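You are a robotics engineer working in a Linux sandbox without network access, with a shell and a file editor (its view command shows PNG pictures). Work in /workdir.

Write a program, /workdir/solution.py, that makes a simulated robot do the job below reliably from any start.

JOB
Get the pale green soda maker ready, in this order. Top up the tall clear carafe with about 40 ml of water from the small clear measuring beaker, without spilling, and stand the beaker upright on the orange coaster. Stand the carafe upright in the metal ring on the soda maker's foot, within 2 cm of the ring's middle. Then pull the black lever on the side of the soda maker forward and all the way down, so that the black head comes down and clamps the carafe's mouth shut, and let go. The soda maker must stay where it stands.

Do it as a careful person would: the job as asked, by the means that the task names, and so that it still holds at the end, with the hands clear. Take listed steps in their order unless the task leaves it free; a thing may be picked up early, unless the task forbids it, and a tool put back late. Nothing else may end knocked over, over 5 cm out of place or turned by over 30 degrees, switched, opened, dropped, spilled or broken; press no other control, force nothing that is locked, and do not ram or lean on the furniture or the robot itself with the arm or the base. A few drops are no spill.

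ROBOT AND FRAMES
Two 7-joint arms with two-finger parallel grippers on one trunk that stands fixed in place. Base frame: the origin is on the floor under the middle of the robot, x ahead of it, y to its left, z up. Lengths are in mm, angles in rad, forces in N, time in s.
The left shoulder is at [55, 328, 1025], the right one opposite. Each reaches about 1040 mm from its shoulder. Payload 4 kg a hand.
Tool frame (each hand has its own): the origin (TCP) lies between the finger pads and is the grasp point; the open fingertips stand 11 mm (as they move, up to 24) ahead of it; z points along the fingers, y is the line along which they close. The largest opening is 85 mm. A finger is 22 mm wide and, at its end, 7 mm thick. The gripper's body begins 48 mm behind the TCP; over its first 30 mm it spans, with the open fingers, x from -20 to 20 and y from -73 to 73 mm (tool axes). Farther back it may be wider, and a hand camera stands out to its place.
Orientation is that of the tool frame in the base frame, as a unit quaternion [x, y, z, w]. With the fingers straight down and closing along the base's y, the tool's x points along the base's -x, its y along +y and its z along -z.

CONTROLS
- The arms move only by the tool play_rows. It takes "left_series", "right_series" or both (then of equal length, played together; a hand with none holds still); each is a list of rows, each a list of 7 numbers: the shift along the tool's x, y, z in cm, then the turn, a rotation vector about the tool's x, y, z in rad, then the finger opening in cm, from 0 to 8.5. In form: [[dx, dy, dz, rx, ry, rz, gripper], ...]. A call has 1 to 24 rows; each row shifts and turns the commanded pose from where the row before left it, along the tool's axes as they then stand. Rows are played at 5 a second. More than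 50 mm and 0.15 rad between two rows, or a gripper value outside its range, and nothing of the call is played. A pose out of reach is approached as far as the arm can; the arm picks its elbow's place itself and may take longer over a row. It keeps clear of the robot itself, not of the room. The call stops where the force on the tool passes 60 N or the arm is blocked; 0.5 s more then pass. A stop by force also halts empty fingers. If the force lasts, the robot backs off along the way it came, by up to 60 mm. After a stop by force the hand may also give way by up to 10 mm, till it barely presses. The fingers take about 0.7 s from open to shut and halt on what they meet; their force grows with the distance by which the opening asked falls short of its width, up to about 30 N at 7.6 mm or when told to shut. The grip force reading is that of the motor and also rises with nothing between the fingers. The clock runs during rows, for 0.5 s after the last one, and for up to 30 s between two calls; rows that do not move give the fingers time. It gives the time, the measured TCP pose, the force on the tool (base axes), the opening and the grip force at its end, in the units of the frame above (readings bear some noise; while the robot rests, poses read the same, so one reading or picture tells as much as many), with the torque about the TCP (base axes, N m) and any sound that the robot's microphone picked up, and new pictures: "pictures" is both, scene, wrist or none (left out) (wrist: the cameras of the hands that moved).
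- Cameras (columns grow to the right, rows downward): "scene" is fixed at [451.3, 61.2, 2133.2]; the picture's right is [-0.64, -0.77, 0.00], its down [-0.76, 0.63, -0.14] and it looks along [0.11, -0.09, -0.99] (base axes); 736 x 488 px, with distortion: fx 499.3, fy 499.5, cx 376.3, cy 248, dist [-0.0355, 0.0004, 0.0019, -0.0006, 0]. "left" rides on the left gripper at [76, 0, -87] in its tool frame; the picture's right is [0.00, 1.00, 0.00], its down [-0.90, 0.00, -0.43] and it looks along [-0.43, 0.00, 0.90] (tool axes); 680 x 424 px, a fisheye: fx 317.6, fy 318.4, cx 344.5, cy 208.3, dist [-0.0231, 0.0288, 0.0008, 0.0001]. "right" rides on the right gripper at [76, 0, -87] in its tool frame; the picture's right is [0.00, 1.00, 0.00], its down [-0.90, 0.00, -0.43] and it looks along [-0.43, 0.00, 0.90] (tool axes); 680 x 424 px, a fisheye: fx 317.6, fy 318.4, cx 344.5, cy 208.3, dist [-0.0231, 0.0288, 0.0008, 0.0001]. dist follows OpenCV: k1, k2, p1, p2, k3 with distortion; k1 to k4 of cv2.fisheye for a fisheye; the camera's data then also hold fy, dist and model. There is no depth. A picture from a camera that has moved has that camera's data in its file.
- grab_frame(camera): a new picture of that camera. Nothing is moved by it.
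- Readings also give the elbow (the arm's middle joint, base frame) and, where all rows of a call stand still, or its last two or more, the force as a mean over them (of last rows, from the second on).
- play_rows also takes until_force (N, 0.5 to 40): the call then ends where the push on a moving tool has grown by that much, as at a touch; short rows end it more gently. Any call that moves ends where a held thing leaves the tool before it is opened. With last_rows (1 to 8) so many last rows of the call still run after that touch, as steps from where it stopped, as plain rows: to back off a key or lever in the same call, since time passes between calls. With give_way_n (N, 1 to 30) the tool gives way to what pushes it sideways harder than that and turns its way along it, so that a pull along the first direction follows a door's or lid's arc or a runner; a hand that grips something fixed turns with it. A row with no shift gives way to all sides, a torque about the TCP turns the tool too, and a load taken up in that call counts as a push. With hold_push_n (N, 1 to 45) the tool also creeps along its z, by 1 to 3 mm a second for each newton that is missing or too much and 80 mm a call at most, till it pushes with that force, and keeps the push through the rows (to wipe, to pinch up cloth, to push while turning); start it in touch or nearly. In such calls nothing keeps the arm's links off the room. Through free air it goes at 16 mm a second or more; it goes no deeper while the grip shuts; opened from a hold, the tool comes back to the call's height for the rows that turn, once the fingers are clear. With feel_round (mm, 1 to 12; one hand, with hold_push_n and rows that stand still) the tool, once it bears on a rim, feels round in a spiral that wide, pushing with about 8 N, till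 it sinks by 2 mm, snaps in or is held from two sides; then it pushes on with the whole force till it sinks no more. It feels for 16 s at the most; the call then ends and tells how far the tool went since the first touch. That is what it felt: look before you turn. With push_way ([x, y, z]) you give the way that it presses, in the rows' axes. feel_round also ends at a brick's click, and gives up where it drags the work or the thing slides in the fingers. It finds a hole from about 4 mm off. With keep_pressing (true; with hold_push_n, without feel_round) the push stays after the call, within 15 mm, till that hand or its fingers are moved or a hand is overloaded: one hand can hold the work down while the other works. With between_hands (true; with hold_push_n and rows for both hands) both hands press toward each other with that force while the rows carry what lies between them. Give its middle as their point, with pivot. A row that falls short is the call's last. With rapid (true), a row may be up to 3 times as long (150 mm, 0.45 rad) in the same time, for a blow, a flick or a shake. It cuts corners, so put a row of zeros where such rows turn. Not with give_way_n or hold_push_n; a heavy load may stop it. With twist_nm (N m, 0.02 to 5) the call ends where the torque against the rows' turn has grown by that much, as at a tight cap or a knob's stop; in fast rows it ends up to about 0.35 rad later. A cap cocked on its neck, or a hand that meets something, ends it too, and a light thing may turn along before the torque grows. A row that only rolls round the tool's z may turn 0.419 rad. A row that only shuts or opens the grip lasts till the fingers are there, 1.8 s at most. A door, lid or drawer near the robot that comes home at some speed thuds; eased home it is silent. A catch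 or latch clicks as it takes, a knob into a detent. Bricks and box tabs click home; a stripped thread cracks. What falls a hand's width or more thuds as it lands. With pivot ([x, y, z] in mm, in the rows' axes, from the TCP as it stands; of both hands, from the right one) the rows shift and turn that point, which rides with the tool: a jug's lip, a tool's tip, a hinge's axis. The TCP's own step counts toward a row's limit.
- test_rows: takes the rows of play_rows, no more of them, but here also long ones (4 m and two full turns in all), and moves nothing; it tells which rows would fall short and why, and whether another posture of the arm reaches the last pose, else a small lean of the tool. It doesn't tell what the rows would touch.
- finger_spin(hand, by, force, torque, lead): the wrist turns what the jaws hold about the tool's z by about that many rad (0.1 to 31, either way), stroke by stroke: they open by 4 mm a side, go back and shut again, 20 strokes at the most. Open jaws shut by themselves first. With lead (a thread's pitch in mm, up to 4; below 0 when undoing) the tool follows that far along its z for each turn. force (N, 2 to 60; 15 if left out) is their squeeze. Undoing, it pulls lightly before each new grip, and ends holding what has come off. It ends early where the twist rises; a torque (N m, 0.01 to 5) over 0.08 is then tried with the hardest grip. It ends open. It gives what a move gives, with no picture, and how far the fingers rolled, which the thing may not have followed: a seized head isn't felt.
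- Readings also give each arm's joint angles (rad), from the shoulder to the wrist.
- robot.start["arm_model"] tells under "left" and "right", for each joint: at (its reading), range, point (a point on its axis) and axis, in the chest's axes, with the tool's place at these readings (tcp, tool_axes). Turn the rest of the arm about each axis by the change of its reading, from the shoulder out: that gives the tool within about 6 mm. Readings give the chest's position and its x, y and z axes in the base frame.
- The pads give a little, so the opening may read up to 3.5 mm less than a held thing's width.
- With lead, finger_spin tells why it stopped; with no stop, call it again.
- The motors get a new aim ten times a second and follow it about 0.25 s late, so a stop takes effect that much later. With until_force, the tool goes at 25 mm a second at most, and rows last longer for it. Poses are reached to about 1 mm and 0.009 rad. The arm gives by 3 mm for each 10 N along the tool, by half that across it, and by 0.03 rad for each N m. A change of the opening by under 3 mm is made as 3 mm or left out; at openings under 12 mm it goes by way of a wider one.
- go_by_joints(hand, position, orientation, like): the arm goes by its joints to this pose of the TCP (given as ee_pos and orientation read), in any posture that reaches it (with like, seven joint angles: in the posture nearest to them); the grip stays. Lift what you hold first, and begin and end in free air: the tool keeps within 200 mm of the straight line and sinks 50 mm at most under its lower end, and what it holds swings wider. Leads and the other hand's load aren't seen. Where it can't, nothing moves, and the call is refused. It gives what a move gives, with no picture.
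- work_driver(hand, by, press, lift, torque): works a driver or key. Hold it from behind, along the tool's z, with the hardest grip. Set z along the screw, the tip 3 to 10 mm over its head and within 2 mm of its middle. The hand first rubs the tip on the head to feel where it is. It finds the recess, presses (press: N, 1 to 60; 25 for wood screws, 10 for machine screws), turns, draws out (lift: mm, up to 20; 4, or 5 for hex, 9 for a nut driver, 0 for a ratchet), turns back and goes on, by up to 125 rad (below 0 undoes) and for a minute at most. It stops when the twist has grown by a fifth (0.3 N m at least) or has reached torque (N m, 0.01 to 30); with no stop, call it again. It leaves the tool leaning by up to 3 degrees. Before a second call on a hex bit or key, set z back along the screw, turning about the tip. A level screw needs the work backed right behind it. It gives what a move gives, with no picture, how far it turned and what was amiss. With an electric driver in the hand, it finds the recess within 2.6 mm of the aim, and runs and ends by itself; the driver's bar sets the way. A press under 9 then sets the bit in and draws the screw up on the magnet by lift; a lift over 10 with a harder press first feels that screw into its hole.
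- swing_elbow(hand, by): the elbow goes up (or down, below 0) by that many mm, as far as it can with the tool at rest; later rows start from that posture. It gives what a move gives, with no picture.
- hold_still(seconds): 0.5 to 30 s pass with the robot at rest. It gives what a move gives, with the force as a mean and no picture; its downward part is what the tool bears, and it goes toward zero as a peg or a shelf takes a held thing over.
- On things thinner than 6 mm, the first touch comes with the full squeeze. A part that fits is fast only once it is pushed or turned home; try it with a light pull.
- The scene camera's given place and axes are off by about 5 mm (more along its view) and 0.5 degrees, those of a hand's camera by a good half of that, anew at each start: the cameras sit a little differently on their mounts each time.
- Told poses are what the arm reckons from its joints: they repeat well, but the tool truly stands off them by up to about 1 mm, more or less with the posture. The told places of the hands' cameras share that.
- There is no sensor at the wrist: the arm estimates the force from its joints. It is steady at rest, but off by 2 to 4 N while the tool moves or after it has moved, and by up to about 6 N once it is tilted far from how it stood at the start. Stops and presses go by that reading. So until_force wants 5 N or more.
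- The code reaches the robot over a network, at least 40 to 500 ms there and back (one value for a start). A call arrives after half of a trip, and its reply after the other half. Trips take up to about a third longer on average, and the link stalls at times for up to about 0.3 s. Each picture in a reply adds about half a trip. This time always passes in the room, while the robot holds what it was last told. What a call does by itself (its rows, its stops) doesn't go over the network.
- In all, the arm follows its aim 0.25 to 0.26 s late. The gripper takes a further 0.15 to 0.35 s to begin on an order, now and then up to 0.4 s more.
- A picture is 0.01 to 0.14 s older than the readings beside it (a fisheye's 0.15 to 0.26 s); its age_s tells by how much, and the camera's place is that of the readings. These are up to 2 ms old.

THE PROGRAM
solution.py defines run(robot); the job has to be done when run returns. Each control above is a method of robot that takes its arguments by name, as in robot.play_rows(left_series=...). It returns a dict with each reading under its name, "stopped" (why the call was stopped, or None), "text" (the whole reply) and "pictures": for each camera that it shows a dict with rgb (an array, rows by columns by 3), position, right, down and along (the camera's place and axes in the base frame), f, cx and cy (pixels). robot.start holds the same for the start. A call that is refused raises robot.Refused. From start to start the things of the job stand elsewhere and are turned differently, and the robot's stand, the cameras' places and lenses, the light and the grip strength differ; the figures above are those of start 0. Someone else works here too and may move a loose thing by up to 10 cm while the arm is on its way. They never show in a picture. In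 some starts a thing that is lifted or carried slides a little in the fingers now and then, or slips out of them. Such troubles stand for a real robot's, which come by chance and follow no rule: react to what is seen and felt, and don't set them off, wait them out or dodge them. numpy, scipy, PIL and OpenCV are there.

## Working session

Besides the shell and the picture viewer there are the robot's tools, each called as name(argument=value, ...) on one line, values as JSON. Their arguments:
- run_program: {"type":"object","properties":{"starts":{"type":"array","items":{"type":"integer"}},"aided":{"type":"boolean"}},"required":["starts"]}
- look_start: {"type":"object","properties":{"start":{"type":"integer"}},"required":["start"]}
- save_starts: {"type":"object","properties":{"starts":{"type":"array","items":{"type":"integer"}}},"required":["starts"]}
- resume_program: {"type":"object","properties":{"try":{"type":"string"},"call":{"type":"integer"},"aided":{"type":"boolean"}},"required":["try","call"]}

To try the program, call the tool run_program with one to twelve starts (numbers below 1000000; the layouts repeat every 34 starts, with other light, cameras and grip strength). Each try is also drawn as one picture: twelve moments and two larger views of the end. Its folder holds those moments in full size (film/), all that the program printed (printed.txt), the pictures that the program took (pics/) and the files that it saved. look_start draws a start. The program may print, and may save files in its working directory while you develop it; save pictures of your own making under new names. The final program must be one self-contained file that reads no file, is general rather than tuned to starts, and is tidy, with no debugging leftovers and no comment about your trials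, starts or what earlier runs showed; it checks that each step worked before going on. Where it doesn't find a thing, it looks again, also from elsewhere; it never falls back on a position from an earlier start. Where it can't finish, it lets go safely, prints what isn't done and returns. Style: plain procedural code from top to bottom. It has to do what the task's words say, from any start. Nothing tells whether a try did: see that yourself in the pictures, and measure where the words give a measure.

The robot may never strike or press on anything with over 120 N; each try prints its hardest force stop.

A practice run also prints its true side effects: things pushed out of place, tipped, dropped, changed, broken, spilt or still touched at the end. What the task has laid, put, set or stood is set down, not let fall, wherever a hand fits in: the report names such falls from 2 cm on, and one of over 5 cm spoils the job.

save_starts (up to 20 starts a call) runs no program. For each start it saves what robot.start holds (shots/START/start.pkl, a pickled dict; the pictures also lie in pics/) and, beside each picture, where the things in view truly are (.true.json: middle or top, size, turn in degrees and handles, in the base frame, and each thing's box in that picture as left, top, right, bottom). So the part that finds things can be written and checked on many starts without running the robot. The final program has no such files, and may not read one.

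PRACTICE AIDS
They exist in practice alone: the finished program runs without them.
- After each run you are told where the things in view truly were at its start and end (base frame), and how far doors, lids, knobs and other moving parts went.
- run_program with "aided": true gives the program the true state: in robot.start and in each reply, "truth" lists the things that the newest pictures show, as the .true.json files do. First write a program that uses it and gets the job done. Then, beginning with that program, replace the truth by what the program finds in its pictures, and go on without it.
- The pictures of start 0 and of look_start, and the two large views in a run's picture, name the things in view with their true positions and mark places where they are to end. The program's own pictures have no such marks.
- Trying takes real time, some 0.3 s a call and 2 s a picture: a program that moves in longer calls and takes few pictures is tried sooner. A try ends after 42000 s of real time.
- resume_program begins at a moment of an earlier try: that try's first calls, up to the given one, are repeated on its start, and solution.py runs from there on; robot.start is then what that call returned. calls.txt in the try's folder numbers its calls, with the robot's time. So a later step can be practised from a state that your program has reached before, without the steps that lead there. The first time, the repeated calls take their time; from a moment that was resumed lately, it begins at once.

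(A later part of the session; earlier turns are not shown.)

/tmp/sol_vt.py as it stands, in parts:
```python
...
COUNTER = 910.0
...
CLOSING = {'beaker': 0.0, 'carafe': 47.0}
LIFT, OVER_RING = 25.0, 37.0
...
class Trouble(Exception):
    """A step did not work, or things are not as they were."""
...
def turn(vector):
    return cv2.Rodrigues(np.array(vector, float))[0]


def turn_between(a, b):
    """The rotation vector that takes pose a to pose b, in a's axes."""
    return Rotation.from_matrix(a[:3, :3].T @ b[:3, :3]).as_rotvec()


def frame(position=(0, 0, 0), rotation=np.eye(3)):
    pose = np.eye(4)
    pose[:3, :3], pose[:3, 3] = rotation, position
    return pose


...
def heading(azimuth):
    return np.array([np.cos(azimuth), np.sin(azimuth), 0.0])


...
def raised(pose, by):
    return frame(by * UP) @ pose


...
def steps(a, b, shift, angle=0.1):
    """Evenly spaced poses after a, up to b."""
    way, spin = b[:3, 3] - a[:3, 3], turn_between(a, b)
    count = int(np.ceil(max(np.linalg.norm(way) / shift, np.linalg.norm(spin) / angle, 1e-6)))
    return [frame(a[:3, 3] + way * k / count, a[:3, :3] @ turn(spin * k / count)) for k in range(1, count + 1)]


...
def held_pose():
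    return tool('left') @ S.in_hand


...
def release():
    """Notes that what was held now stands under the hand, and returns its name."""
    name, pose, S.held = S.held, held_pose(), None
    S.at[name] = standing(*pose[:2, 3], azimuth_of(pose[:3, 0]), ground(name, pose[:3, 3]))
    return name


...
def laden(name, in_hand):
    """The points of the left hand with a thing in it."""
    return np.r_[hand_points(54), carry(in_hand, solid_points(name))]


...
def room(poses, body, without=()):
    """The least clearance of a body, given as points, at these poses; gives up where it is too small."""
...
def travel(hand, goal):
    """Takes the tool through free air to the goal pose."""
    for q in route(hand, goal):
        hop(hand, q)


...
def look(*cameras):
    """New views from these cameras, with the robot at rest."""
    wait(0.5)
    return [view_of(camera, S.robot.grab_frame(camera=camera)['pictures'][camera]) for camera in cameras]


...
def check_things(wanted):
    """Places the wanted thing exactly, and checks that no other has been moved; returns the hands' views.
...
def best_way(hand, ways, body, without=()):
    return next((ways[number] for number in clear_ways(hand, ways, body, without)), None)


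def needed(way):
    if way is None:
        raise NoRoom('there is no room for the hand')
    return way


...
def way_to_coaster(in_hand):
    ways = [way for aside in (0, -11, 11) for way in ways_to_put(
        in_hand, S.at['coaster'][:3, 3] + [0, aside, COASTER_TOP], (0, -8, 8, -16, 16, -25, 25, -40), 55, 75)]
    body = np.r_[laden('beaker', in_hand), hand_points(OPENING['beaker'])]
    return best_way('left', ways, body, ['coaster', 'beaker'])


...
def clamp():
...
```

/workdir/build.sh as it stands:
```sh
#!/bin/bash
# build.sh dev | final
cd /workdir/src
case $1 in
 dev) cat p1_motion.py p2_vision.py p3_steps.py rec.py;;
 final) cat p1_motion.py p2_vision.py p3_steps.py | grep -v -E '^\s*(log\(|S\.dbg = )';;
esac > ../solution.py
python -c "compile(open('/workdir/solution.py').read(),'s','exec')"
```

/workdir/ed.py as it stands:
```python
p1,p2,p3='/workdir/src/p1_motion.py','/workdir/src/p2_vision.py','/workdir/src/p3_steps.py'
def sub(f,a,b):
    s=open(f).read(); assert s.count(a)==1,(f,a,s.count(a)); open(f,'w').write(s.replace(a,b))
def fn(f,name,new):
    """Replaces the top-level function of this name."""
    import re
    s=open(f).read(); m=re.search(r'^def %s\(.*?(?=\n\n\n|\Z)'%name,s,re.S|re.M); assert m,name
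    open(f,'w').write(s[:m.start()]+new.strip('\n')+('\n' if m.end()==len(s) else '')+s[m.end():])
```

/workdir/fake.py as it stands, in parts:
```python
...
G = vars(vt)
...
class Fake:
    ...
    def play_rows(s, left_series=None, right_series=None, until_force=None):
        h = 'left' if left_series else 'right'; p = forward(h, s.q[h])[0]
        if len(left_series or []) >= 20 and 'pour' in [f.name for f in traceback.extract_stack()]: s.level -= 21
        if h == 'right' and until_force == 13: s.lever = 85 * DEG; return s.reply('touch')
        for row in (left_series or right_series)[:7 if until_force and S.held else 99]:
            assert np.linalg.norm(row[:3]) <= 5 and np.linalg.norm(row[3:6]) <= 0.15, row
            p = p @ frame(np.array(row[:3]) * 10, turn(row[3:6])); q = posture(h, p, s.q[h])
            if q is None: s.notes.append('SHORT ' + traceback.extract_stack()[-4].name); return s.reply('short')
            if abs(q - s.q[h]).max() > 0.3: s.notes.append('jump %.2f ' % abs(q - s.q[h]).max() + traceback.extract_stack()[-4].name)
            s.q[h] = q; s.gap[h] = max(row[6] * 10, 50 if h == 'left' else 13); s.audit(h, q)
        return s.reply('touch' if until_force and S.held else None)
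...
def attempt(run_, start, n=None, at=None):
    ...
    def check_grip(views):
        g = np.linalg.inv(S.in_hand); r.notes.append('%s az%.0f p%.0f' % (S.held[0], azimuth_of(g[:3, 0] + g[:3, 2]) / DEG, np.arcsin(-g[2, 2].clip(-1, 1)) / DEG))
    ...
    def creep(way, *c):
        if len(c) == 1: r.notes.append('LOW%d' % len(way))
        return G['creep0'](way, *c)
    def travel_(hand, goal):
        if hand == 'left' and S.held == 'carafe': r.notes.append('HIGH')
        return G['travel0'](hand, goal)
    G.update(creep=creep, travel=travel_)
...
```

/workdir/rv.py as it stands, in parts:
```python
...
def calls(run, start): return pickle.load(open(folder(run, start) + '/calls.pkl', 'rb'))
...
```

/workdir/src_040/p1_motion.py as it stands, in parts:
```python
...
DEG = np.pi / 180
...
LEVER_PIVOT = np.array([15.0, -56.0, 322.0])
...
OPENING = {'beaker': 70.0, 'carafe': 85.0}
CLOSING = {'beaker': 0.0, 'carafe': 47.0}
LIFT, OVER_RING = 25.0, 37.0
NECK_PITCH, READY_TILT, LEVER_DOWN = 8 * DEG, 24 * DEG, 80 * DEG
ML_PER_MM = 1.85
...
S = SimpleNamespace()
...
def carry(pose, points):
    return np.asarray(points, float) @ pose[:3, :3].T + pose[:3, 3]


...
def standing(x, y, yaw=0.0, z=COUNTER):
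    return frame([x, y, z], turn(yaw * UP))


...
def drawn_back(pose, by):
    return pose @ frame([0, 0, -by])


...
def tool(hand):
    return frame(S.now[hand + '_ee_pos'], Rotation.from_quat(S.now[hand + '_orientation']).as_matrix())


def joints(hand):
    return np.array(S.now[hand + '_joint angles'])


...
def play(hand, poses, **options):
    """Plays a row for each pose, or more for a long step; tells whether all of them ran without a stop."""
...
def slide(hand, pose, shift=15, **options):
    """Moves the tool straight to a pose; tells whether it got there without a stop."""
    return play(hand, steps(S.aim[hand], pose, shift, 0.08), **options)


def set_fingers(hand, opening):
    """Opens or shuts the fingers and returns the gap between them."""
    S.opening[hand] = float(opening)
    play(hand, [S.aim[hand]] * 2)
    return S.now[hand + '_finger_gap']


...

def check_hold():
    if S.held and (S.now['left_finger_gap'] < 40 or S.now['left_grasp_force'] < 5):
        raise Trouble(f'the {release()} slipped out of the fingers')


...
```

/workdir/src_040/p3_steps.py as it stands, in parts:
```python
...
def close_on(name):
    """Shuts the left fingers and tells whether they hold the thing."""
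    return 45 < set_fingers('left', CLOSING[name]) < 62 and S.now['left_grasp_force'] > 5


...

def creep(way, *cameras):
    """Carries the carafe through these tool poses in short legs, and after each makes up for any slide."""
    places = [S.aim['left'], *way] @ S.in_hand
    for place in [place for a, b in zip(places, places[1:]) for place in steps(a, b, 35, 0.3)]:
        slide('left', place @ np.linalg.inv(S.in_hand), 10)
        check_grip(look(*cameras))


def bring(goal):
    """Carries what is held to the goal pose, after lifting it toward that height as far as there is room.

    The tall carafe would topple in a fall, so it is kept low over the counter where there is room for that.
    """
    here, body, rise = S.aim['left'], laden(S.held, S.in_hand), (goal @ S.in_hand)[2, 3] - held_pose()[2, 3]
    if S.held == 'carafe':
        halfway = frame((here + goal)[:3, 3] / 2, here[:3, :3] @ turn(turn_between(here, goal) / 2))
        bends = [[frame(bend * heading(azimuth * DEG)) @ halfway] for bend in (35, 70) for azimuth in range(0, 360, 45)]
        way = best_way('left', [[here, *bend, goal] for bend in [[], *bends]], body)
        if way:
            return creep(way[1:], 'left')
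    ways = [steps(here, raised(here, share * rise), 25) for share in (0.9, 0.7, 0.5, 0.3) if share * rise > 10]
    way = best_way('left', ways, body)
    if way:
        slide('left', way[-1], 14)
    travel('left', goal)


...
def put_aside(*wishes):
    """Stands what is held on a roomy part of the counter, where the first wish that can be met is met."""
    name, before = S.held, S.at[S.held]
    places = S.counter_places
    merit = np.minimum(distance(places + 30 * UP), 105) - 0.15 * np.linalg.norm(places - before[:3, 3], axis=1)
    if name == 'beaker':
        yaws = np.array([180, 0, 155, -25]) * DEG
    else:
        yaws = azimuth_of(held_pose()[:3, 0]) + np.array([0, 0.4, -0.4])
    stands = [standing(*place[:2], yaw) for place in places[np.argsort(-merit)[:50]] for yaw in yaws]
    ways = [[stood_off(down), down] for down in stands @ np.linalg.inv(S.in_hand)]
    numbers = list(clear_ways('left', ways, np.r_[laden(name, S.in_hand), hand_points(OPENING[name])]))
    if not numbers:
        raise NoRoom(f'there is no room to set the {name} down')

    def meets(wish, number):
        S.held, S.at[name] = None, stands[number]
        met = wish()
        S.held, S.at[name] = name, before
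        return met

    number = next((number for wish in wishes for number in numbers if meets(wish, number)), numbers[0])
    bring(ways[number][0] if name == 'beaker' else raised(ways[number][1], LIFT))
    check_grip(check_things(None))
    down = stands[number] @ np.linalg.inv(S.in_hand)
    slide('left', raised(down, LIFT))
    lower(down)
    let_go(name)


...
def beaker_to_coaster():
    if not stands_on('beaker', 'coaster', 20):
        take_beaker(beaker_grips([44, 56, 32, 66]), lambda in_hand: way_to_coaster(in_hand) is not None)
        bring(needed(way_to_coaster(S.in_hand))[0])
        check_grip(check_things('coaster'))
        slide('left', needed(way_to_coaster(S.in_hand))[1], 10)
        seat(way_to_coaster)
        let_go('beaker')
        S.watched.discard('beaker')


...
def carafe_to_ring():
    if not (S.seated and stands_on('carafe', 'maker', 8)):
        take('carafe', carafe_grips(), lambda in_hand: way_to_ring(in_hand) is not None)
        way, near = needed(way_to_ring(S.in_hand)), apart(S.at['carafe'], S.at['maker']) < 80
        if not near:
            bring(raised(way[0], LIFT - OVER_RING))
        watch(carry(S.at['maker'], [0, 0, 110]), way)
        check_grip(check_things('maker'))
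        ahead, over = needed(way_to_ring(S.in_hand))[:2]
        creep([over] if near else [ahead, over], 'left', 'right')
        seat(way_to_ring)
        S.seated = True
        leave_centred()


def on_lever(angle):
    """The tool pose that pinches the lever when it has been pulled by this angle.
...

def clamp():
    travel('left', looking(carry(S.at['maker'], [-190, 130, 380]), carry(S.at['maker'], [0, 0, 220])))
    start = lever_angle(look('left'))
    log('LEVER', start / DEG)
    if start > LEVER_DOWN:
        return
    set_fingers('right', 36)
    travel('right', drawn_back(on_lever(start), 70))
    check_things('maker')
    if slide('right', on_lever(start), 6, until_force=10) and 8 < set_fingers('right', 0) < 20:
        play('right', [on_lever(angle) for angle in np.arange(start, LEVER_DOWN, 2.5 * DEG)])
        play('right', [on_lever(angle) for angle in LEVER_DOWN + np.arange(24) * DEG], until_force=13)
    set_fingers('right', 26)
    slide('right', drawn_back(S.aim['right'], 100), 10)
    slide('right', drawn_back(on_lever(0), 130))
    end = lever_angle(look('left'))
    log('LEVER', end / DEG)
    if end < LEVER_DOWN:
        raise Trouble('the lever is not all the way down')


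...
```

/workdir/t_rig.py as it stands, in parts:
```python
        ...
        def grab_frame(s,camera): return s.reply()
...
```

```bash
cd /workdir && grep -h LEVER runs/018_*/log.txt runs/017_*/log.txt | awk '$3>40{printf "%s ",$3}'; echo; for d in runs/040_* runs/041_*; do python - $d <<'E'
import sys
L=[l.split() for l in open(sys.argv[1]+'/calls.txt')]
k=max(i for i,l in enumerate(L) if l[3]=='grab_frame')
print(sys.argv[1][5:],[round(float(L[i][1])-float(L[i-1][1]),1) for i in range(k-7,k-4)],end='; ')
E
done; cat > probe_tail.py <<'E'


def run(robot):
    S.robot, S.now, S.held = robot, dict(robot.start), None
    S.at = {'maker': standing(805, -10)}
    S.aim = {'left': tool('left'), 'right': on_lever(77.5 * DEG)}
    S.opening = {'left': 85.0, 'right': 0.0}

    def show(tag):
        v = tool('right')[:3, 3] - carry(S.at['maker'], LEVER_PIVOT)
        T = [(t['name'][11:], t.get('centre'), {k: t[k] for k in t if k in ('angle', 'value', 'at', 'now')}) for t in
             robot.grab_frame(camera='left').get('truth') or [] if 'lever' in t['name']]
        print(tag, 'angle %.1f r %.0f' % (np.arctan2(-v[0], v[2]) / DEG, np.hypot(v[0], v[2])), S.now['right_ft_force'],
              S.now['right_moment'], np.round(joints('right'), 2).tolist(), (S.now.get('stopped') or '')[:20], T)
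    show('start')
    play('right', [on_lever(angle) for angle in LEVER_DOWN + np.arange(24) * DEG], until_force=13)
    show('first')
    v = tool('right')[:3, 3] - carry(S.at['maker'], LEVER_PIVOT)
    play('right', [on_lever(angle) for angle in np.arctan2(-v[0], v[2]) + np.arange(1, 25) * DEG], until_force=20)
    show('second')
    set_fingers('right', 26)
    slide('right', drawn_back(S.aim['right'], 100), 10)
    show('end')
E
(cat src/p1_motion.py src/p2_vision.py src/p3_steps.py | grep -v -E '^\s*(log\(|S\.dbg = )'; cat probe_tail.py) > solution.py
```

```text
85.0 85.0 84.0 85.0 87.0 86.0 85.0 84.0 87.0 86.0 85.0 86.0 86.0 85.0 86.0 84.0 
040_start38 [5.7, 2.2, 4.6]; 040_start39 [5.4, 2.2, 4.6]; 040_start41 [5.4, 2.2, 4.4]; 040_start43 [5.4, 2.2, 3.9]; 040_start46 [5.6, 2.4, 5.1]; 040_start50 [5.8, 2.3, 4.8]; 041_start102 [5.3, 2.2, 3.7]; 041_start52 [5.3, 2.2, 4.2]; 041_start57 [5.7, 2.4, 1.7]; 041_start60 [5.5, 2.3, 4.0]; 041_start64 [5.4, 2.2, 4.8]; 041_start67 [0.2, 4.8, 1.2]; 
```

resume_program(try="041_start57", call=252, aided=true)

```text
start 57: the program ran to its end; ended at 533 s after 8 calls; force stops 0; side effects: none; picture: runs/042_start57/film.png
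truly, at the start (base frame, mm): small measuring beaker middle [600.0, 237.0, 945.0], turned -10.0 degrees; soda carafe middle [588.0, 112.0, 1007.0], turned -51.0 degrees; cork coaster middle [911.0, 125.0, 913.0], turned -13.0 degrees; soda maker stand top [805.0, -10.0, 926.0], turned -90.0 degrees; soda maker clamp lever middle [820.0, -64.0, 1268.0], turned to 0.1 degrees (shut 0.0, open 85.0); strawberry middle [600.0, -338.0, 929.0], turned -154.0 degrees; strawberry middle [631.0, -297.0, 929.0], turned 86.0 degrees; blue berry dish middle [630.0, -320.0, 921.0], turned 90.0 degrees; strawberry middle [654.0, -330.0, 930.0], turned -29.0 degrees; yellow pasta dish middle [665.0, 370.0, 936.0], turned 90.0 degrees; white milk pitcher middle [620.0, -100.0, 972.0], turned -90.0 degrees; pasta maker start button middle [751.0, 325.0, 1123.0], slid to -0.0 (shut 0.0, open 3.0); pasta die ring middle [739.0, 370.0, 1035.0], turned to 60.0 degrees (shut 0.0, open 60.0); blender speed dial middle [767.0, -320.0, 995.0], turned to 0.0 degrees (shut 0.0, open 120.0)
truly, at the end (base frame, mm): small measuring beaker middle [892.0, 121.0, 951.0], turned 14.0 degrees; soda carafe middle [803.0, -11.0, 1023.0], turned -67.0 degrees; cork coaster middle [911.0, 125.0, 913.0], turned -13.0 degrees; soda maker clamp lever middle [784.0, -65.0, 1235.0], turned to 85.0 degrees (shut 0.0, open 85.0); soda maker head middle [805.0, -11.0, 1130.0], slid to 51.9 (shut 0.0, open 53.0); soda maker gas button middle [830.0, -12.0, 1274.0], slid to -0.0 (shut 0.0, open 8.0); white milk pitcher middle [620.0, -100.0, 972.0], turned -90.0 degrees; soda maker middle [850.0, -12.0, 1086.0], turned -90.0 degrees; pasta maker start button middle [751.0, 325.0, 1123.0], slid to -0.0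 (shut 0.0, open 3.0); blender lid middle [860.0, -320.0, 1272.0], turned -90.0 degrees; blender speed dial middle [767.0, -320.0, 995.0], turned to 0.0 degrees (shut 0.0, open 120.0); pasta die ring middle [739.0, 370.0, 1035.0], turned to 60.0 degrees (shut 0.0, open 60.0); blender jug middle [860.0, -345.0, 1163.0], turned -90.0 degrees; pasta maker lid middle [907.0, 370.0, 1183.0], turned to -0.0 degrees (shut 0.0, open 98.0); blue berry dish middle [630.0, -320.0, 921.0], turned 90.0 degrees; pasta maker tub middle [910.0, 370.0, 1117.0], turned -90.0 degrees
truly, parts that move: soda maker clamp lever turns from 0 (shut) to 85 (open) degrees: 0.1 at the start, 0.1 to 85 on the way, 85 at the end; pasta maker start button slides from 0 (shut) to 3 (open) mm: -0 at the start, -0 to -0 on the way, -0 at the end; pasta die ring turns from 0 (shut) to 60 (open) degrees: 60 at the start, 60 to 60 on the way, 60 at the end; blender speed dial turns from 0 (shut) to 120 (open) degrees: 0 at the start, 0 to 0 on the way, 0 at the end; soda maker head slides from 0 (shut) to 53 (open) mm: 0.2 at the start, 0.2 to 51.9 on the way, 51.9 at the end; soda maker gas button slides from 0 (shut) to 8 (open) mm: -0 at the start, -0 to -0 on the way, -0 at the end; pasta maker lid turns from 0 (shut) to 98 (open) degrees: -0 at the start, -0 to -0 on the way, -0 at the end; cutlery top drawer slides from 0 (shut) to 445 (open) mm: 0 at the start, 0 to 0 on the way, 0 at the end
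start angle 73.6 r 86 [1.4, -1.0, 13.4] [-0.25, -0.41, 0.28] [0.87, 0.74, 0.44, 1.7, 2.49, 1.27, -2.95]  [('clamp lever', [782.0, -63.0, 1246.0], {'now': 67.7})]
first angle 86.4 r 87 [-1.9, -3.7, -0.3] [-0.2, 0.36, 0.94] [0.83, 0.76, 0.36, 1.72, 2.49, 1.35, -2.95] stopped in row 24 (r [('clamp lever', [780.0, -63.0, 1235.0], {'now': 85.0})]
second angle 86.2 r 83 [-4.3, -2.8, 0.1] [-0.17, 0.11, 0.42] [0.81, 0.75, 0.35, 1.73, 2.53, 1.34, -2.96] stopped in row 14 (r [('clamp lever', [784.0, -65.0, 1235.0], {'now': 85.0})]
end angle 103.2 r 176 [-1.0, -0.3, -0.5] [-0.21, 0.39, 0.51] [0.87, 0.74, 0.24, 1.99, 2.45, 1.61, -3.0]  [('clamp lever', [784.0, -65.0, 1235.0], {'now': 85.0})]
```

```bash
cd /workdir && ./build.sh final && md5sum solution.py; for d in runs/018_* runs/017_*; do echo -n "${d:5} "; awk '/beaker_to_coaster>stand_on>check_things>look left/{f=1} f&&/## check coaster/{for(i=1;i<=NF;i++) if($i=="score") printf "%s%s ",($3~/\*/?"*":""),$(i+1); f=0}' $d/log.txt; echo -n "| "; done
```

```text
a64ae577f6d953324e9eff8886c03c94  solution.py
018_start35 *1.17 1.09 | 018_start36 *1.46 1.36 | 018_start37 *0.98 0.76 | 018_start40 *1.40 1.22 | 018_start42 *1.01 0.90 | 018_start44 *1.33 0.85 | 018_start45 *1.25 0.72 | 018_start58 *1.18 0.63 | 017_start0 *1.27 0.81 | 017_start16 *1.04 0.42 | 017_start18 *1.28 0.83 | 017_start23 *0.96 0.29 | 017_start26 *0.75 0.30 | 017_start33 *0.94 0.40 | 017_start5 *1.35 0.84 | 017_start7 *1.27 0.79 | 
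```

```bash
cd /workdir && python - <<'E'
from ed import *
sub(p1,"CLOSING = {'beaker': 0.0, 'carafe': 47.0}","CLOSING = {'beaker': 41.0, 'carafe': 47.0}")
sub(p1,"24 * DEG, 80 * DEG","24 * DEG, 82.5 * DEG")
sub(p1,"if S.held and (S.now['left_finger_gap'] < 40 or S.now['left_grasp_force'] < 5):\n        raise Trouble(f'the {release()} slipped out of the fingers')",
 "if S.held and not holds(S.held):\n        raise Trouble(f'the {release()} slipped out of the fingers')")
sub(p1,"def check_hold():","""def holds(name):
    return S.now['left_finger_gap'] > CLOSING[name] + 3 and S.now['left_grasp_force'] > 5


def check_hold():""")
sub(p3,"return 45 < set_fingers('left', CLOSING[name]) < 62 and S.now['left_grasp_force'] > 5","return set_fingers('left', CLOSING[name]) < 62 and holds(name)")
fn(p3,'creep','''
def creep(way, *cameras):
    """Carries what is held through these tool poses in short legs, and after each lifts it by what it has slid."""
    planned = S.in_hand
    for pose in [pose for a, b in zip([S.aim['left'], *way], way) for pose in steps(a, b, 35, 0.3)]:
        slide('left', raised(pose, (pose @ (planned - S.in_hand))[2, 3]), 10)
        check_grip(look(*cameras))


def carry_low(goal):
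    """Carries what has just been lifted low over the counter, where a slip is a short fall; tells if there was room."""
    if held_pose()[2, 3] > COUNTER + OVER_RING:
        return False
    here = S.aim['left']
    halfway = frame((here + goal)[:3, 3] / 2, here[:3, :3] @ turn(turn_between(here, goal) / 2))
    bends = [[frame(bend * heading(azimuth * DEG)) @ halfway] for bend in (35, 70) for azimuth in range(0, 360, 45)]
    way = best_way('left', [[here, *bend, goal] for bend in [[], *bends]], laden(S.held, S.in_hand))
    if way:
        creep(way[1:], 'left')
    return bool(way)
''')
fn(p3,'bring','''
def bring(goal):
    """Lifts what is held toward the height of the goal pose, as far as there is room, and carries it there."""
    here, rise = S.aim['left'], (goal @ S.in_hand)[2, 3] - held_pose()[2, 3]
    ways = [steps(here, raised(here, share * rise), 25) for share in (0.9, 0.7, 0.5, 0.3) if share * rise > 10]
    way = best_way('left', ways, laden(S.held, S.in_hand))
    if way:
        slide('left', way[-1], 14)
    travel('left', goal)
''')
sub(p3,"    bring(ways[number][0] if name == 'beaker' else raised(ways[number][1], LIFT))\n","    if not carry_low(raised(ways[number][1], LIFT)):\n        bring(ways[number][0])\n")
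sub(p3,"""        bring(needed(way_to_coaster(S.in_hand))[0])
        check_grip(check_things('coaster'))
        slide('left', needed(way_to_coaster(S.in_hand))[1], 10)
""","""        ahead, over = needed(way_to_coaster(S.in_hand))[:2]
        if not carry_low(over):
            bring(ahead)
            check_grip(check_things('coaster'))
            slide('left', needed(way_to_coaster(S.in_hand))[1], 10)
""")
sub(p3,"""        if not near:
            bring(raised(way[0], LIFT - OVER_RING))
""","""        if not (near or carry_low(raised(way[0], LIFT - OVER_RING))):
            bring(way[0])
""")
sub(p3,"""        play('right', [on_lever(angle) for angle in LEVER_DOWN + np.arange(24) * DEG], until_force=13)
""","""        play('right', [on_lever(angle) for angle in LEVER_DOWN + np.arange(24) * DEG], until_force=13)
        x, _, z = carry(np.linalg.inv(S.at['maker']), tool('right')[:3, 3]) - LEVER_PIVOT
        play('right', [on_lever(angle) for angle in np.arctan2(-x, z) + np.arange(1, 25) * DEG], until_force=20)
""")
sub(p3,"def clamp():\n",'def clamp():\n    """Pulls the lever till it resists, and presses once more, harder, in case that was not yet its stop."""\n')
s=open('fake.py').read()
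s=s.replace("r.notes.append('LOW%d' % len(way))","r.notes.append('LOW%s%d' % (S.held[0], len(way)))").replace("max(row[6] * 10, 50 if h == 'left' else 13)","max(row[6] * 10, 52 if h == 'left' else 13)").replace("until_force == 13:","until_force in (13, 20):")
s=s.replace("        return G['travel0'](hand, goal)","        if hand == 'left' and S.held == 'beaker' and [f.name for f in traceback.extract_stack()][-3:-1] == ['beaker_to_coaster', 'bring']: r.notes.append('UPb')\n        return G['travel0'](hand, goal)")
open('fake.py','w').write(s)
E
export OMP_NUM_THREADS=1 OPENBLAS_NUM_THREADS=1; timeout 570 python fake.py $(cat layouts.txt) > /tmp/fake.out 2>&1; sed -E 's/\[[^]]*\]//g' /tmp/fake.out | awk '{printf "%s least %s %s%s%s%s%s\n",$1,$6,($0~/HIGH/?"HIGH ":""),($0~/LOWb/?"LOWb ":""),($0~/UPb/?"UPb ":""),($0~/!!!/?substr($0,index($0,"!!!"),120):""),($0~/SHORT|Error/?" ODD":"")}' | paste - - - - | cut -c1-200
```

```text
13_0:0 least 23 LOWb 	13_9:1 least 27 LOWb 	13_12:2 least 11 LOWb 	13_1:3 least 25 LOWb 
13_1:4 least 16 LOWb 	13_18:5 least 29 LOWb 	13_0:6 least 27 LOWb 	13_9:7 least 8 LOWb 
10_4:8 least 33 LOWb 	13_1:9 least 15 LOWb 	13_9:10 least 15 LOWb 	13_12:11 least 17 LOWb !!! there is no clear way for the hand @run>carafe_to_ring>take>travel_>travel>route
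13_1:12 least 19 LOWb 	13_9:13 least 33 LOWb 	13_12:14 least 14 LOWb 	13_0:15 least 29 LOWb 
13_1:16 least 8 UPb 	13_12:17 least 20 LOWb 	13_0:18 least 15 UPb 	13_1:19 least 11 LOWb 
10_4:20 least 36 LOWb 	13_1:21 least 13 LOWb 	13_9:22 least 19 LOWb 	10_4:23 least 21 LOWb 
13_0:24 least 23 LOWb 	13_9:25 least 45 UPb 	13_18:26 least 22 LOWb 	13_1:27 least 17 LOWb 
13_9:28 least 24 LOWb 	10_4:29 least 18 UPb 	13_1:30 least 22 LOWb 	13_9:31 least 34 UPb 
13_12:32 least 12 LOWb 	13_9:33 least 13 UPb 		
```

```bash
cd /workdir && export OMP_NUM_THREADS=1 OPENBLAS_NUM_THREADS=1; python fake.py 13_12:11 13_12:11 13_12:11 13_12:11 13_12:11 2>&1 | sed -E 's/\[[^]]*\]//g' | cut -c1-230; grep -E '^13_12:11|^13_12:2 |^13_1:19' /tmp/fake.out | cut -c1-260
```

```text
13_12:11 15s 69 hops, least 17 l  pasta  map21 beaker_to_coaster>carry_low>creep: b az-140 p90 | b az166 p44 | LOWb1 | c az-35 p8 | LOWc1
13_12:11 17s 60 hops, least 15 l  pasta  map19 carafe_to_ring>take>travel: b az-140 p90 | b az166 p44 | LOWb1 | c az-35 p8 | LOWc1
13_12:11 17s 61 hops, least 8 l  pasta  map9 beaker_to_coaster>take_beaker>take: b az-140 p90 | b az166 p44 | LOWb1 | c az-35 p8 | LOWc1
13_12:11 16s 66 hops, least 7 l  pasta  map9 carafe_to_ring>take>travel: b az-140 p90 | b az166 p44 | LOWb1 | c az-35 p8 | LOWc1
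13_12:11 19s 69 hops, least 4 l  pasta  map9 carafe_to_ring>take>travel: b az-140 p90 | b az166 p44 | LOWb1 | c az-35 p8 | LOWc1
13_12:2 11s 60 hops, least 11 l [17, -66, -45] pasta [-52, 266, 1031] map9 beaker_to_coaster>carry_low>creep: b az140 p90 | b az28 p44 | LOWb2 | c az-20 p8 | LOWc1
13_12:11 17s 35 hops, least 17 l [-17, -66, -71] pasta [-61, 263, 1023] map21 beaker_to_coaster>carry_low>creep: b az-140 p90 | b az166 p44 | LOWb1 | !!! there is no clear way for the hand @run>carafe_to_ring>take>travel_>travel>route
13_1:19 9s 54 hops, least 11 l [17, -70, -84] pasta [-35, 266, 1123] map9 beaker_to_coaster>let_go>slide: b az-166 p78 | b az180 p56 | LOWb1 | c az-20 p8 | LOWc1 | jump 0.31 clamp
```

```bash
cd /workdir && ./build.sh dev
```

```text
(no output)
```

run_program(starts=[67,62,52,57], aided=true)

```text
start 67: the program ran to its end; ended at 606 s after 278 calls; force stops 0; side effects: spilled 16 ml or g; something was spilt; picture: runs/043_start67/film.png
truly, at the start (base frame, mm): small measuring beaker middle [640.0, 170.0, 945.0], turned 180.0 degrees; soda carafe middle [618.0, 68.0, 1007.0], turned -51.0 degrees; cork coaster middle [781.0, 118.0, 913.0], turned -56.0 degrees; soda maker stand top [805.0, -60.0, 926.0], turned -90.0 degrees; soda maker clamp lever middle [820.0, -114.0, 1268.0], turned to 0.1 degrees (shut 0.0, open 85.0); strawberry middle [600.0, -388.0, 929.0], turned -154.0 degrees; strawberry middle [631.0, -347.0, 929.0], turned 86.0 degrees; blue berry dish middle [630.0, -370.0, 921.0], turned 90.0 degrees; white milk pitcher middle [620.0, -150.0, 972.0], turned -90.0 degrees; strawberry middle [654.0, -380.0, 930.0], turned -29.0 degrees; yellow pasta dish middle [665.0, 320.0, 936.0], turned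 90.0 degrees; pasta die ring middle [739.0, 320.0, 1035.0], turned to 60.0 degrees (shut 0.0, open 60.0); pasta maker start button middle [751.0, 275.0, 1123.0], slid to -0.0 (shut 0.0, open 3.0); blender speed dial middle [767.0, -370.0, 995.0], turned to 0.0 degrees (shut 0.0, open 120.0)
truly, at the end (base frame, mm): small measuring beaker middle [761.0, 136.0, 951.0], turned -17.0 degrees; soda carafe middle [802.0, -59.0, 1023.0], turned -69.0 degrees; cork coaster middle [781.0, 118.0, 913.0], turned -56.0 degrees; soda maker clamp lever middle [783.0, -113.0, 1235.0], turned to 85.0 degrees (shut 0.0, open 85.0); white milk pitcher middle [620.0, -150.0, 972.0], turned -90.0 degrees; pasta maker start button middle [751.0, 275.0, 1123.0], slid to -0.0 (shut 0.0, open 3.0); pasta die ring middle [739.0, 320.0, 1035.0], turned to 60.0 degrees (shut 0.0, open 60.0); strawberry middle [600.0, -388.0, 929.0], turned -154.0 degrees; strawberry middle [631.0, -347.0, 929.0], turned 86.0 degrees; yellow pasta dish middle [665.0, 320.0, 936.0], turned 90.0 degrees; blue berry dish middle [630.0, -370.0, 921.0], turned 90.0 degrees; strawberry middle [654.0, -380.0, 930.0], turned -29.0 degrees
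truly, parts that move: soda maker clamp lever turns from 0 (shut) to 85 (open) degrees: 0.1 at the start, 0.1 to 85 on the way, 85 at the end; pasta die ring turns from 0 (shut) to 60 (open) degrees: 60 at the start, 60 to 60 on the way, 60 at the end; pasta maker start button slides from 0 (shut) to 3 (open) mm: -0 at the start, -0 to -0 on the way, -0 at the end; blender speed dial turns from 0 (shut) to 120 (open) degrees: 0 at the start, 0 to 0 on the way, 0 at the end; soda maker head slides from 0 (shut) to 53 (open) mm: 0.2 at the start, 0.2 to 51.9 on the way, 51.9 at the end; soda maker gas button slides from 0 (shut) to 8 (open) mm: -0 at the start, -0 to -0 on the way, -0 at the end; pasta maker lid turns from 0 (shut) to 98 (open) degrees: -0 at the start, -0 to -0 on the way, -0 at the end; cutlery top drawer slides from 0 (shut) to 445 (open) mm: 0 at the start, 0 to 0 on the way, 0 at the end
Looking again, because there is no room for the hand
Done: about 38 ml added, beaker on the coaster, carafe clamped in the ring.

start 62: the program ran to its end; ended at 660 s after 298 calls; force stops 0; side effects: none; picture: runs/043_start62/film.png
truly, at the start (base frame, mm): small measuring beaker middle [601.0, 114.0, 945.0], turned 73.0 degrees; soda carafe middle [511.0, -20.0, 1007.0], turned 83.0 degrees; cork coaster middle [810.0, 33.0, 913.0], turned 86.0 degrees; soda maker stand top [755.0, -110.0, 926.0], turned -90.0 degrees; soda maker clamp lever middle [770.0, -164.0, 1268.0], turned to 0.1 degrees (shut 0.0, open 85.0); white milk pitcher middle [570.0, -200.0, 972.0], turned -90.0 degrees; strawberry middle [550.0, -438.0, 929.0], turned -154.0 degrees; strawberry middle [581.0, -397.0, 929.0], turned 86.0 degrees; blue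 berry dish middle [580.0, -420.0, 921.0], turned 90.0 degrees; yellow pasta dish middle [615.0, 270.0, 936.0], turned 90.0 degrees; strawberry middle [604.0, -430.0, 930.0], turned -29.0 degrees; pasta die ring middle [689.0, 270.0, 1035.0], turned to 60.0 degrees (shut 0.0, open 60.0); pasta maker start button middle [701.0, 225.0, 1123.0], slid to -0.0 (shut 0.0, open 3.0); blender speed dial middle [717.0, -420.0, 995.0], turned to 0.0 degrees (shut 0.0, open 120.0); flour crock middle [610.0, 610.0, 965.0], turned -90.0 degrees; soda maker head middle [755.0, -110.0, 1182.0], slid to 0.2 (shut 0.0, open 53.0)
truly, at the end (base frame, mm): small measuring beaker middle [831.0, 33.0, 951.0], turned -180.0 degrees; soda carafe middle [753.0, -110.0, 1023.0], turned 70.0 degrees; cork coaster middle [810.0, 33.0, 913.0], turned 86.0 degrees; soda maker clamp lever middle [733.0, -164.0, 1235.0], turned to 85.0 degrees (shut 0.0, open 85.0); white milk pitcher middle [570.0, -200.0, 972.0], turned -90.0 degrees; pasta maker start button middle [701.0, 225.0, 1123.0], slid to -0.0 (shut 0.0, open 3.0); pasta die ring middle [689.0, 270.0, 1035.0], turned to 60.0 degrees (shut 0.0, open 60.0); yellow pasta dish middle [615.0, 270.0, 936.0], turned 90.0 degrees; soda maker head middle [754.0, -110.0, 1130.0], slid to 51.9 (shut 0.0, open 53.0); strawberry middle [581.0, -397.0, 929.0], turned 86.0 degrees; soda maker gas button middle [779.0, -110.0, 1274.0], slid to -0.0 (shut 0.0, open 8.0); strawberry middle [550.0, -438.0, 929.0], turned -154.0 degrees; blue berry dish middle [580.0, -420.0, 921.0], turned 90.0 degrees; strawberry middle [604.0, -430.0, 930.0], turned -29.0 degrees; blender speed dial middle [717.0, -420.0, 995.0], turned to 0.0 degrees (shut 0.0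, open 120.0)
truly, parts that move: soda maker clamp lever turns from 0 (shut) to 85 (open) degrees: 0.1 at the start, 0.1 to 85 on the way, 85 at the end; pasta die ring turns from 0 (shut) to 60 (open) degrees: 60 at the start, 60 to 60 on the way, 60 at the end; pasta maker start button slides from 0 (shut) to 3 (open) mm: -0 at the start, -0 to -0 on the way, -0 at the end; blender speed dial turns from 0 (shut) to 120 (open) degrees: 0 at the start, 0 to 0 on the way, 0 at the end; soda maker head slides from 0 (shut) to 53 (open) mm: 0.2 at the start, 0.2 to 51.9 on the way, 51.9 at the end; soda maker gas button slides from 0 (shut) to 8 (open) mm: -0 at the start, -0 to -0 on the way, -0 at the end; pasta maker lid turns from 0 (shut) to 98 (open) degrees: -0 at the start, -0 to -0 on the way, -0 at the end; cutlery top drawer slides from 0 (shut) to 445 (open) mm: 0 at the start, 0 to 0 on the way, 0 at the end
Looking again, because the carafe slid in the fingers
Done: about 40 ml added, beaker on the coaster, carafe clamped in the ring.

start 52: the program ran to its end; ended at 560 s after 300 calls; force stops 0; side effects: none; picture: runs/043_start52/film.png
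truly, at the start (base frame, mm): small measuring beaker middle [540.0, 220.0, 945.0], turned 180.0 degrees; soda carafe middle [500.0, 110.0, 1007.0], turned -157.0 degrees; cork coaster middle [722.0, 179.0, 913.0], turned 103.0 degrees; soda maker stand top [705.0, -10.0, 926.0], turned -90.0 degrees; soda maker clamp lever middle [720.0, -64.0, 1268.0], turned to 0.1 degrees (shut 0.0, open 85.0); strawberry middle [500.0, -338.0, 929.0], turned -154.0 degrees; strawberry middle [531.0, -297.0, 929.0], turned 86.0 degrees; blue berry dish middle [530.0, -320.0, 921.0], turned 90.0 degrees; strawberry middle [554.0, -330.0, 930.0], turned -29.0 degrees; yellow pasta dish middle [565.0, 370.0, 936.0], turned 90.0 degrees; pasta maker start button middle [651.0, 325.0, 1123.0], slid to -0.0 (shut 0.0, open 3.0); pasta die ring middle [639.0, 370.0, 1035.0], turned to 60.0 degrees (shut 0.0, open 60.0); white milk pitcher middle [520.0, -100.0, 972.0], turned -90.0 degrees; blender speed dial middle [667.0, -320.0, 995.0], turned to 0.0 degrees (shut 0.0, open 120.0); blender jug middle [760.0, -345.0, 1163.0], turned -90.0 degrees; blender lid middle [760.0, -320.0, 1272.0], turned -90.0 degrees
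truly, at the end (base frame, mm): small measuring beaker middle [737.0, 181.0, 951.0], turned -137.0 degrees; soda carafe middle [704.0, -9.0, 1023.0], turned 156.0 degrees; cork coaster middle [722.0, 179.0, 913.0], turned 103.0 degrees; soda maker clamp lever middle [683.0, -63.0, 1235.0], turned to 85.0 degrees (shut 0.0, open 85.0); pasta maker start button middle [651.0, 325.0, 1123.0], slid to -0.0 (shut 0.0, open 3.0); white milk pitcher middle [520.0, -100.0, 972.0], turned -90.0 degrees; pasta die ring middle [639.0, 370.0, 1035.0], turned to 60.0 degrees (shut 0.0, open 60.0); strawberry middle [531.0, -297.0, 929.0], turned 86.0 degrees; strawberry middle [500.0, -338.0, 929.0], turned -154.0 degrees; yellow pasta dish middle [565.0, 370.0, 936.0], turned 90.0 degrees; blue berry dish middle [530.0, -320.0, 921.0], turned 90.0 degrees; strawberry middle [554.0, -330.0, 930.0], turned -29.0 degrees; blender speed dial middle [667.0, -320.0, 995.0], turned to 0.0 degrees (shut 0.0, open 120.0); blender lid middle [760.0, -320.0, 1272.0], turned -90.0 degrees; blender jug middle [760.0, -345.0, 1163.0], turned -90.0 degrees; soda maker head middle [704.0, -9.0, 1130.0], slid to 51.9 (shut 0.0, open 53.0)
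truly, parts that move: soda maker clamp lever turns from 0 (shut) to 85 (open) degrees: 0.1 at the start, 0.1 to 85 on the way, 85 at the end; pasta maker start button slides from 0 (shut) to 3 (open) mm: -0 at the start, -0 to -0 on the way, -0 at the end; pasta die ring turns from 0 (shut) to 60 (open) degrees: 60 at the start, 60 to 60 on the way, 60 at the end; blender speed dial turns from 0 (shut) to 120 (open) degrees: 0 at the start, 0 to 0 on the way, 0 at the end; soda maker head slides from 0 (shut) to 53 (open) mm: 0.2 at the start, 0.2 to 51.9 on the way, 51.9 at the end; soda maker gas button slides from 0 (shut) to 8 (open) mm: -0 at the start, -0 to -0 on the way, -0 at the end; pasta maker lid turns from 0 (shut) to 98 (open) degrees: -0 at the start, -0 to -0 on the way, -0 at the end; cutlery top drawer slides from 0 (shut) to 445 (open) mm: 0 at the start, 0 to 0 on the way, 0 at the end
Looking again, because the beaker slipped out of the fingers
Done: about 38 ml added, beaker on the coaster, carafe clamped in the ring.

start 57: the program ran to its end; ended at 589 s after 279 calls; force stops 0; side effects: none; picture: runs/043_start57/film.png
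truly, at the start (base frame, mm): small measuring beaker middle [600.0, 237.0, 945.0], turned -10.0 degrees; soda carafe middle [588.0, 112.0, 1007.0], turned -51.0 degrees; cork coaster middle [911.0, 125.0, 913.0], turned -13.0 degrees; soda maker stand top [805.0, -10.0, 926.0], turned -90.0 degrees; soda maker clamp lever middle [820.0, -64.0, 1268.0], turned to 0.1 degrees (shut 0.0, open 85.0); strawberry middle [600.0, -338.0, 929.0], turned -154.0 degrees; strawberry middle [631.0, -297.0, 929.0], turned 86.0 degrees; blue berry dish middle [630.0, -320.0, 921.0], turned 90.0 degrees; strawberry middle [654.0, -330.0, 930.0], turned -29.0 degrees; yellow pasta dish middle [665.0, 370.0, 936.0], turned 90.0 degrees; white milk pitcher middle [620.0, -100.0, 972.0], turned -90.0 degrees; pasta maker start button middle [751.0, 325.0, 1123.0], slid to -0.0 (shut 0.0, open 3.0); pasta die ring middle [739.0, 370.0, 1035.0], turned to 60.0 degrees (shut 0.0, open 60.0); blender speed dial middle [767.0, -320.0, 995.0], turned to 0.0 degrees (shut 0.0, open 120.0)
truly, at the end (base frame, mm): small measuring beaker middle [890.0, 121.0, 951.0], turned 13.0 degrees; soda carafe middle [803.0, -9.0, 1023.0], turned -68.0 degrees; cork coaster middle [911.0, 125.0, 913.0], turned -13.0 degrees; soda maker stand top [804.0, -10.0, 926.0], turned -91.0 degrees; soda maker clamp lever middle [782.0, -64.0, 1235.0], turned to 85.0 degrees (shut 0.0, open 85.0); white milk pitcher middle [620.0, -100.0, 972.0], turned -90.0 degrees; pasta maker start button middle [751.0, 325.0, 1123.0], slid to -0.0 (shut 0.0, open 3.0); strawberry middle [600.0, -338.0, 929.0], turned -154.0 degrees; strawberry middle [631.0, -297.0, 929.0], turned 86.0 degrees; pasta die ring middle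 [739.0, 370.0, 1035.0], turned to 60.0 degrees (shut 0.0, open 60.0); blue berry dish middle [630.0, -320.0, 921.0], turned 90.0 degrees; yellow pasta dish middle [665.0, 370.0, 936.0], turned 90.0 degrees; strawberry middle [654.0, -330.0, 930.0], turned -29.0 degrees
truly, parts that move: soda maker clamp lever turns from 0 (shut) to 85 (open) degrees: 0.1 at the start, 0.1 to 85 on the way, 85 at the end; pasta maker start button slides from 0 (shut) to 3 (open) mm: -0 at the start, -0 to -0 on the way, -0 at the end; pasta die ring turns from 0 (shut) to 60 (open) degrees: 60 at the start, 60 to 60 on the way, 60 at the end; blender speed dial turns from 0 (shut) to 120 (open) degrees: 0 at the start, 0 to 0 on the way, 0 at the end; soda maker head slides from 0 (shut) to 53 (open) mm: 0.2 at the start, 0.2 to 51.9 on the way, 51.9 at the end; soda maker gas button slides from 0 (shut) to 8 (open) mm: -0 at the start, -0 to -0 on the way, -0 at the end; pasta maker lid turns from 0 (shut) to 98 (open) degrees: -0 at the start, -0 to -0 on the way, -0 at the end; cutlery top drawer slides from 0 (shut) to 445 (open) mm: 0 at the start, 0 to 0 on the way, 0 at the end
Done: about 41 ml added, beaker on the coaster, carafe clamped in the ring.
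```

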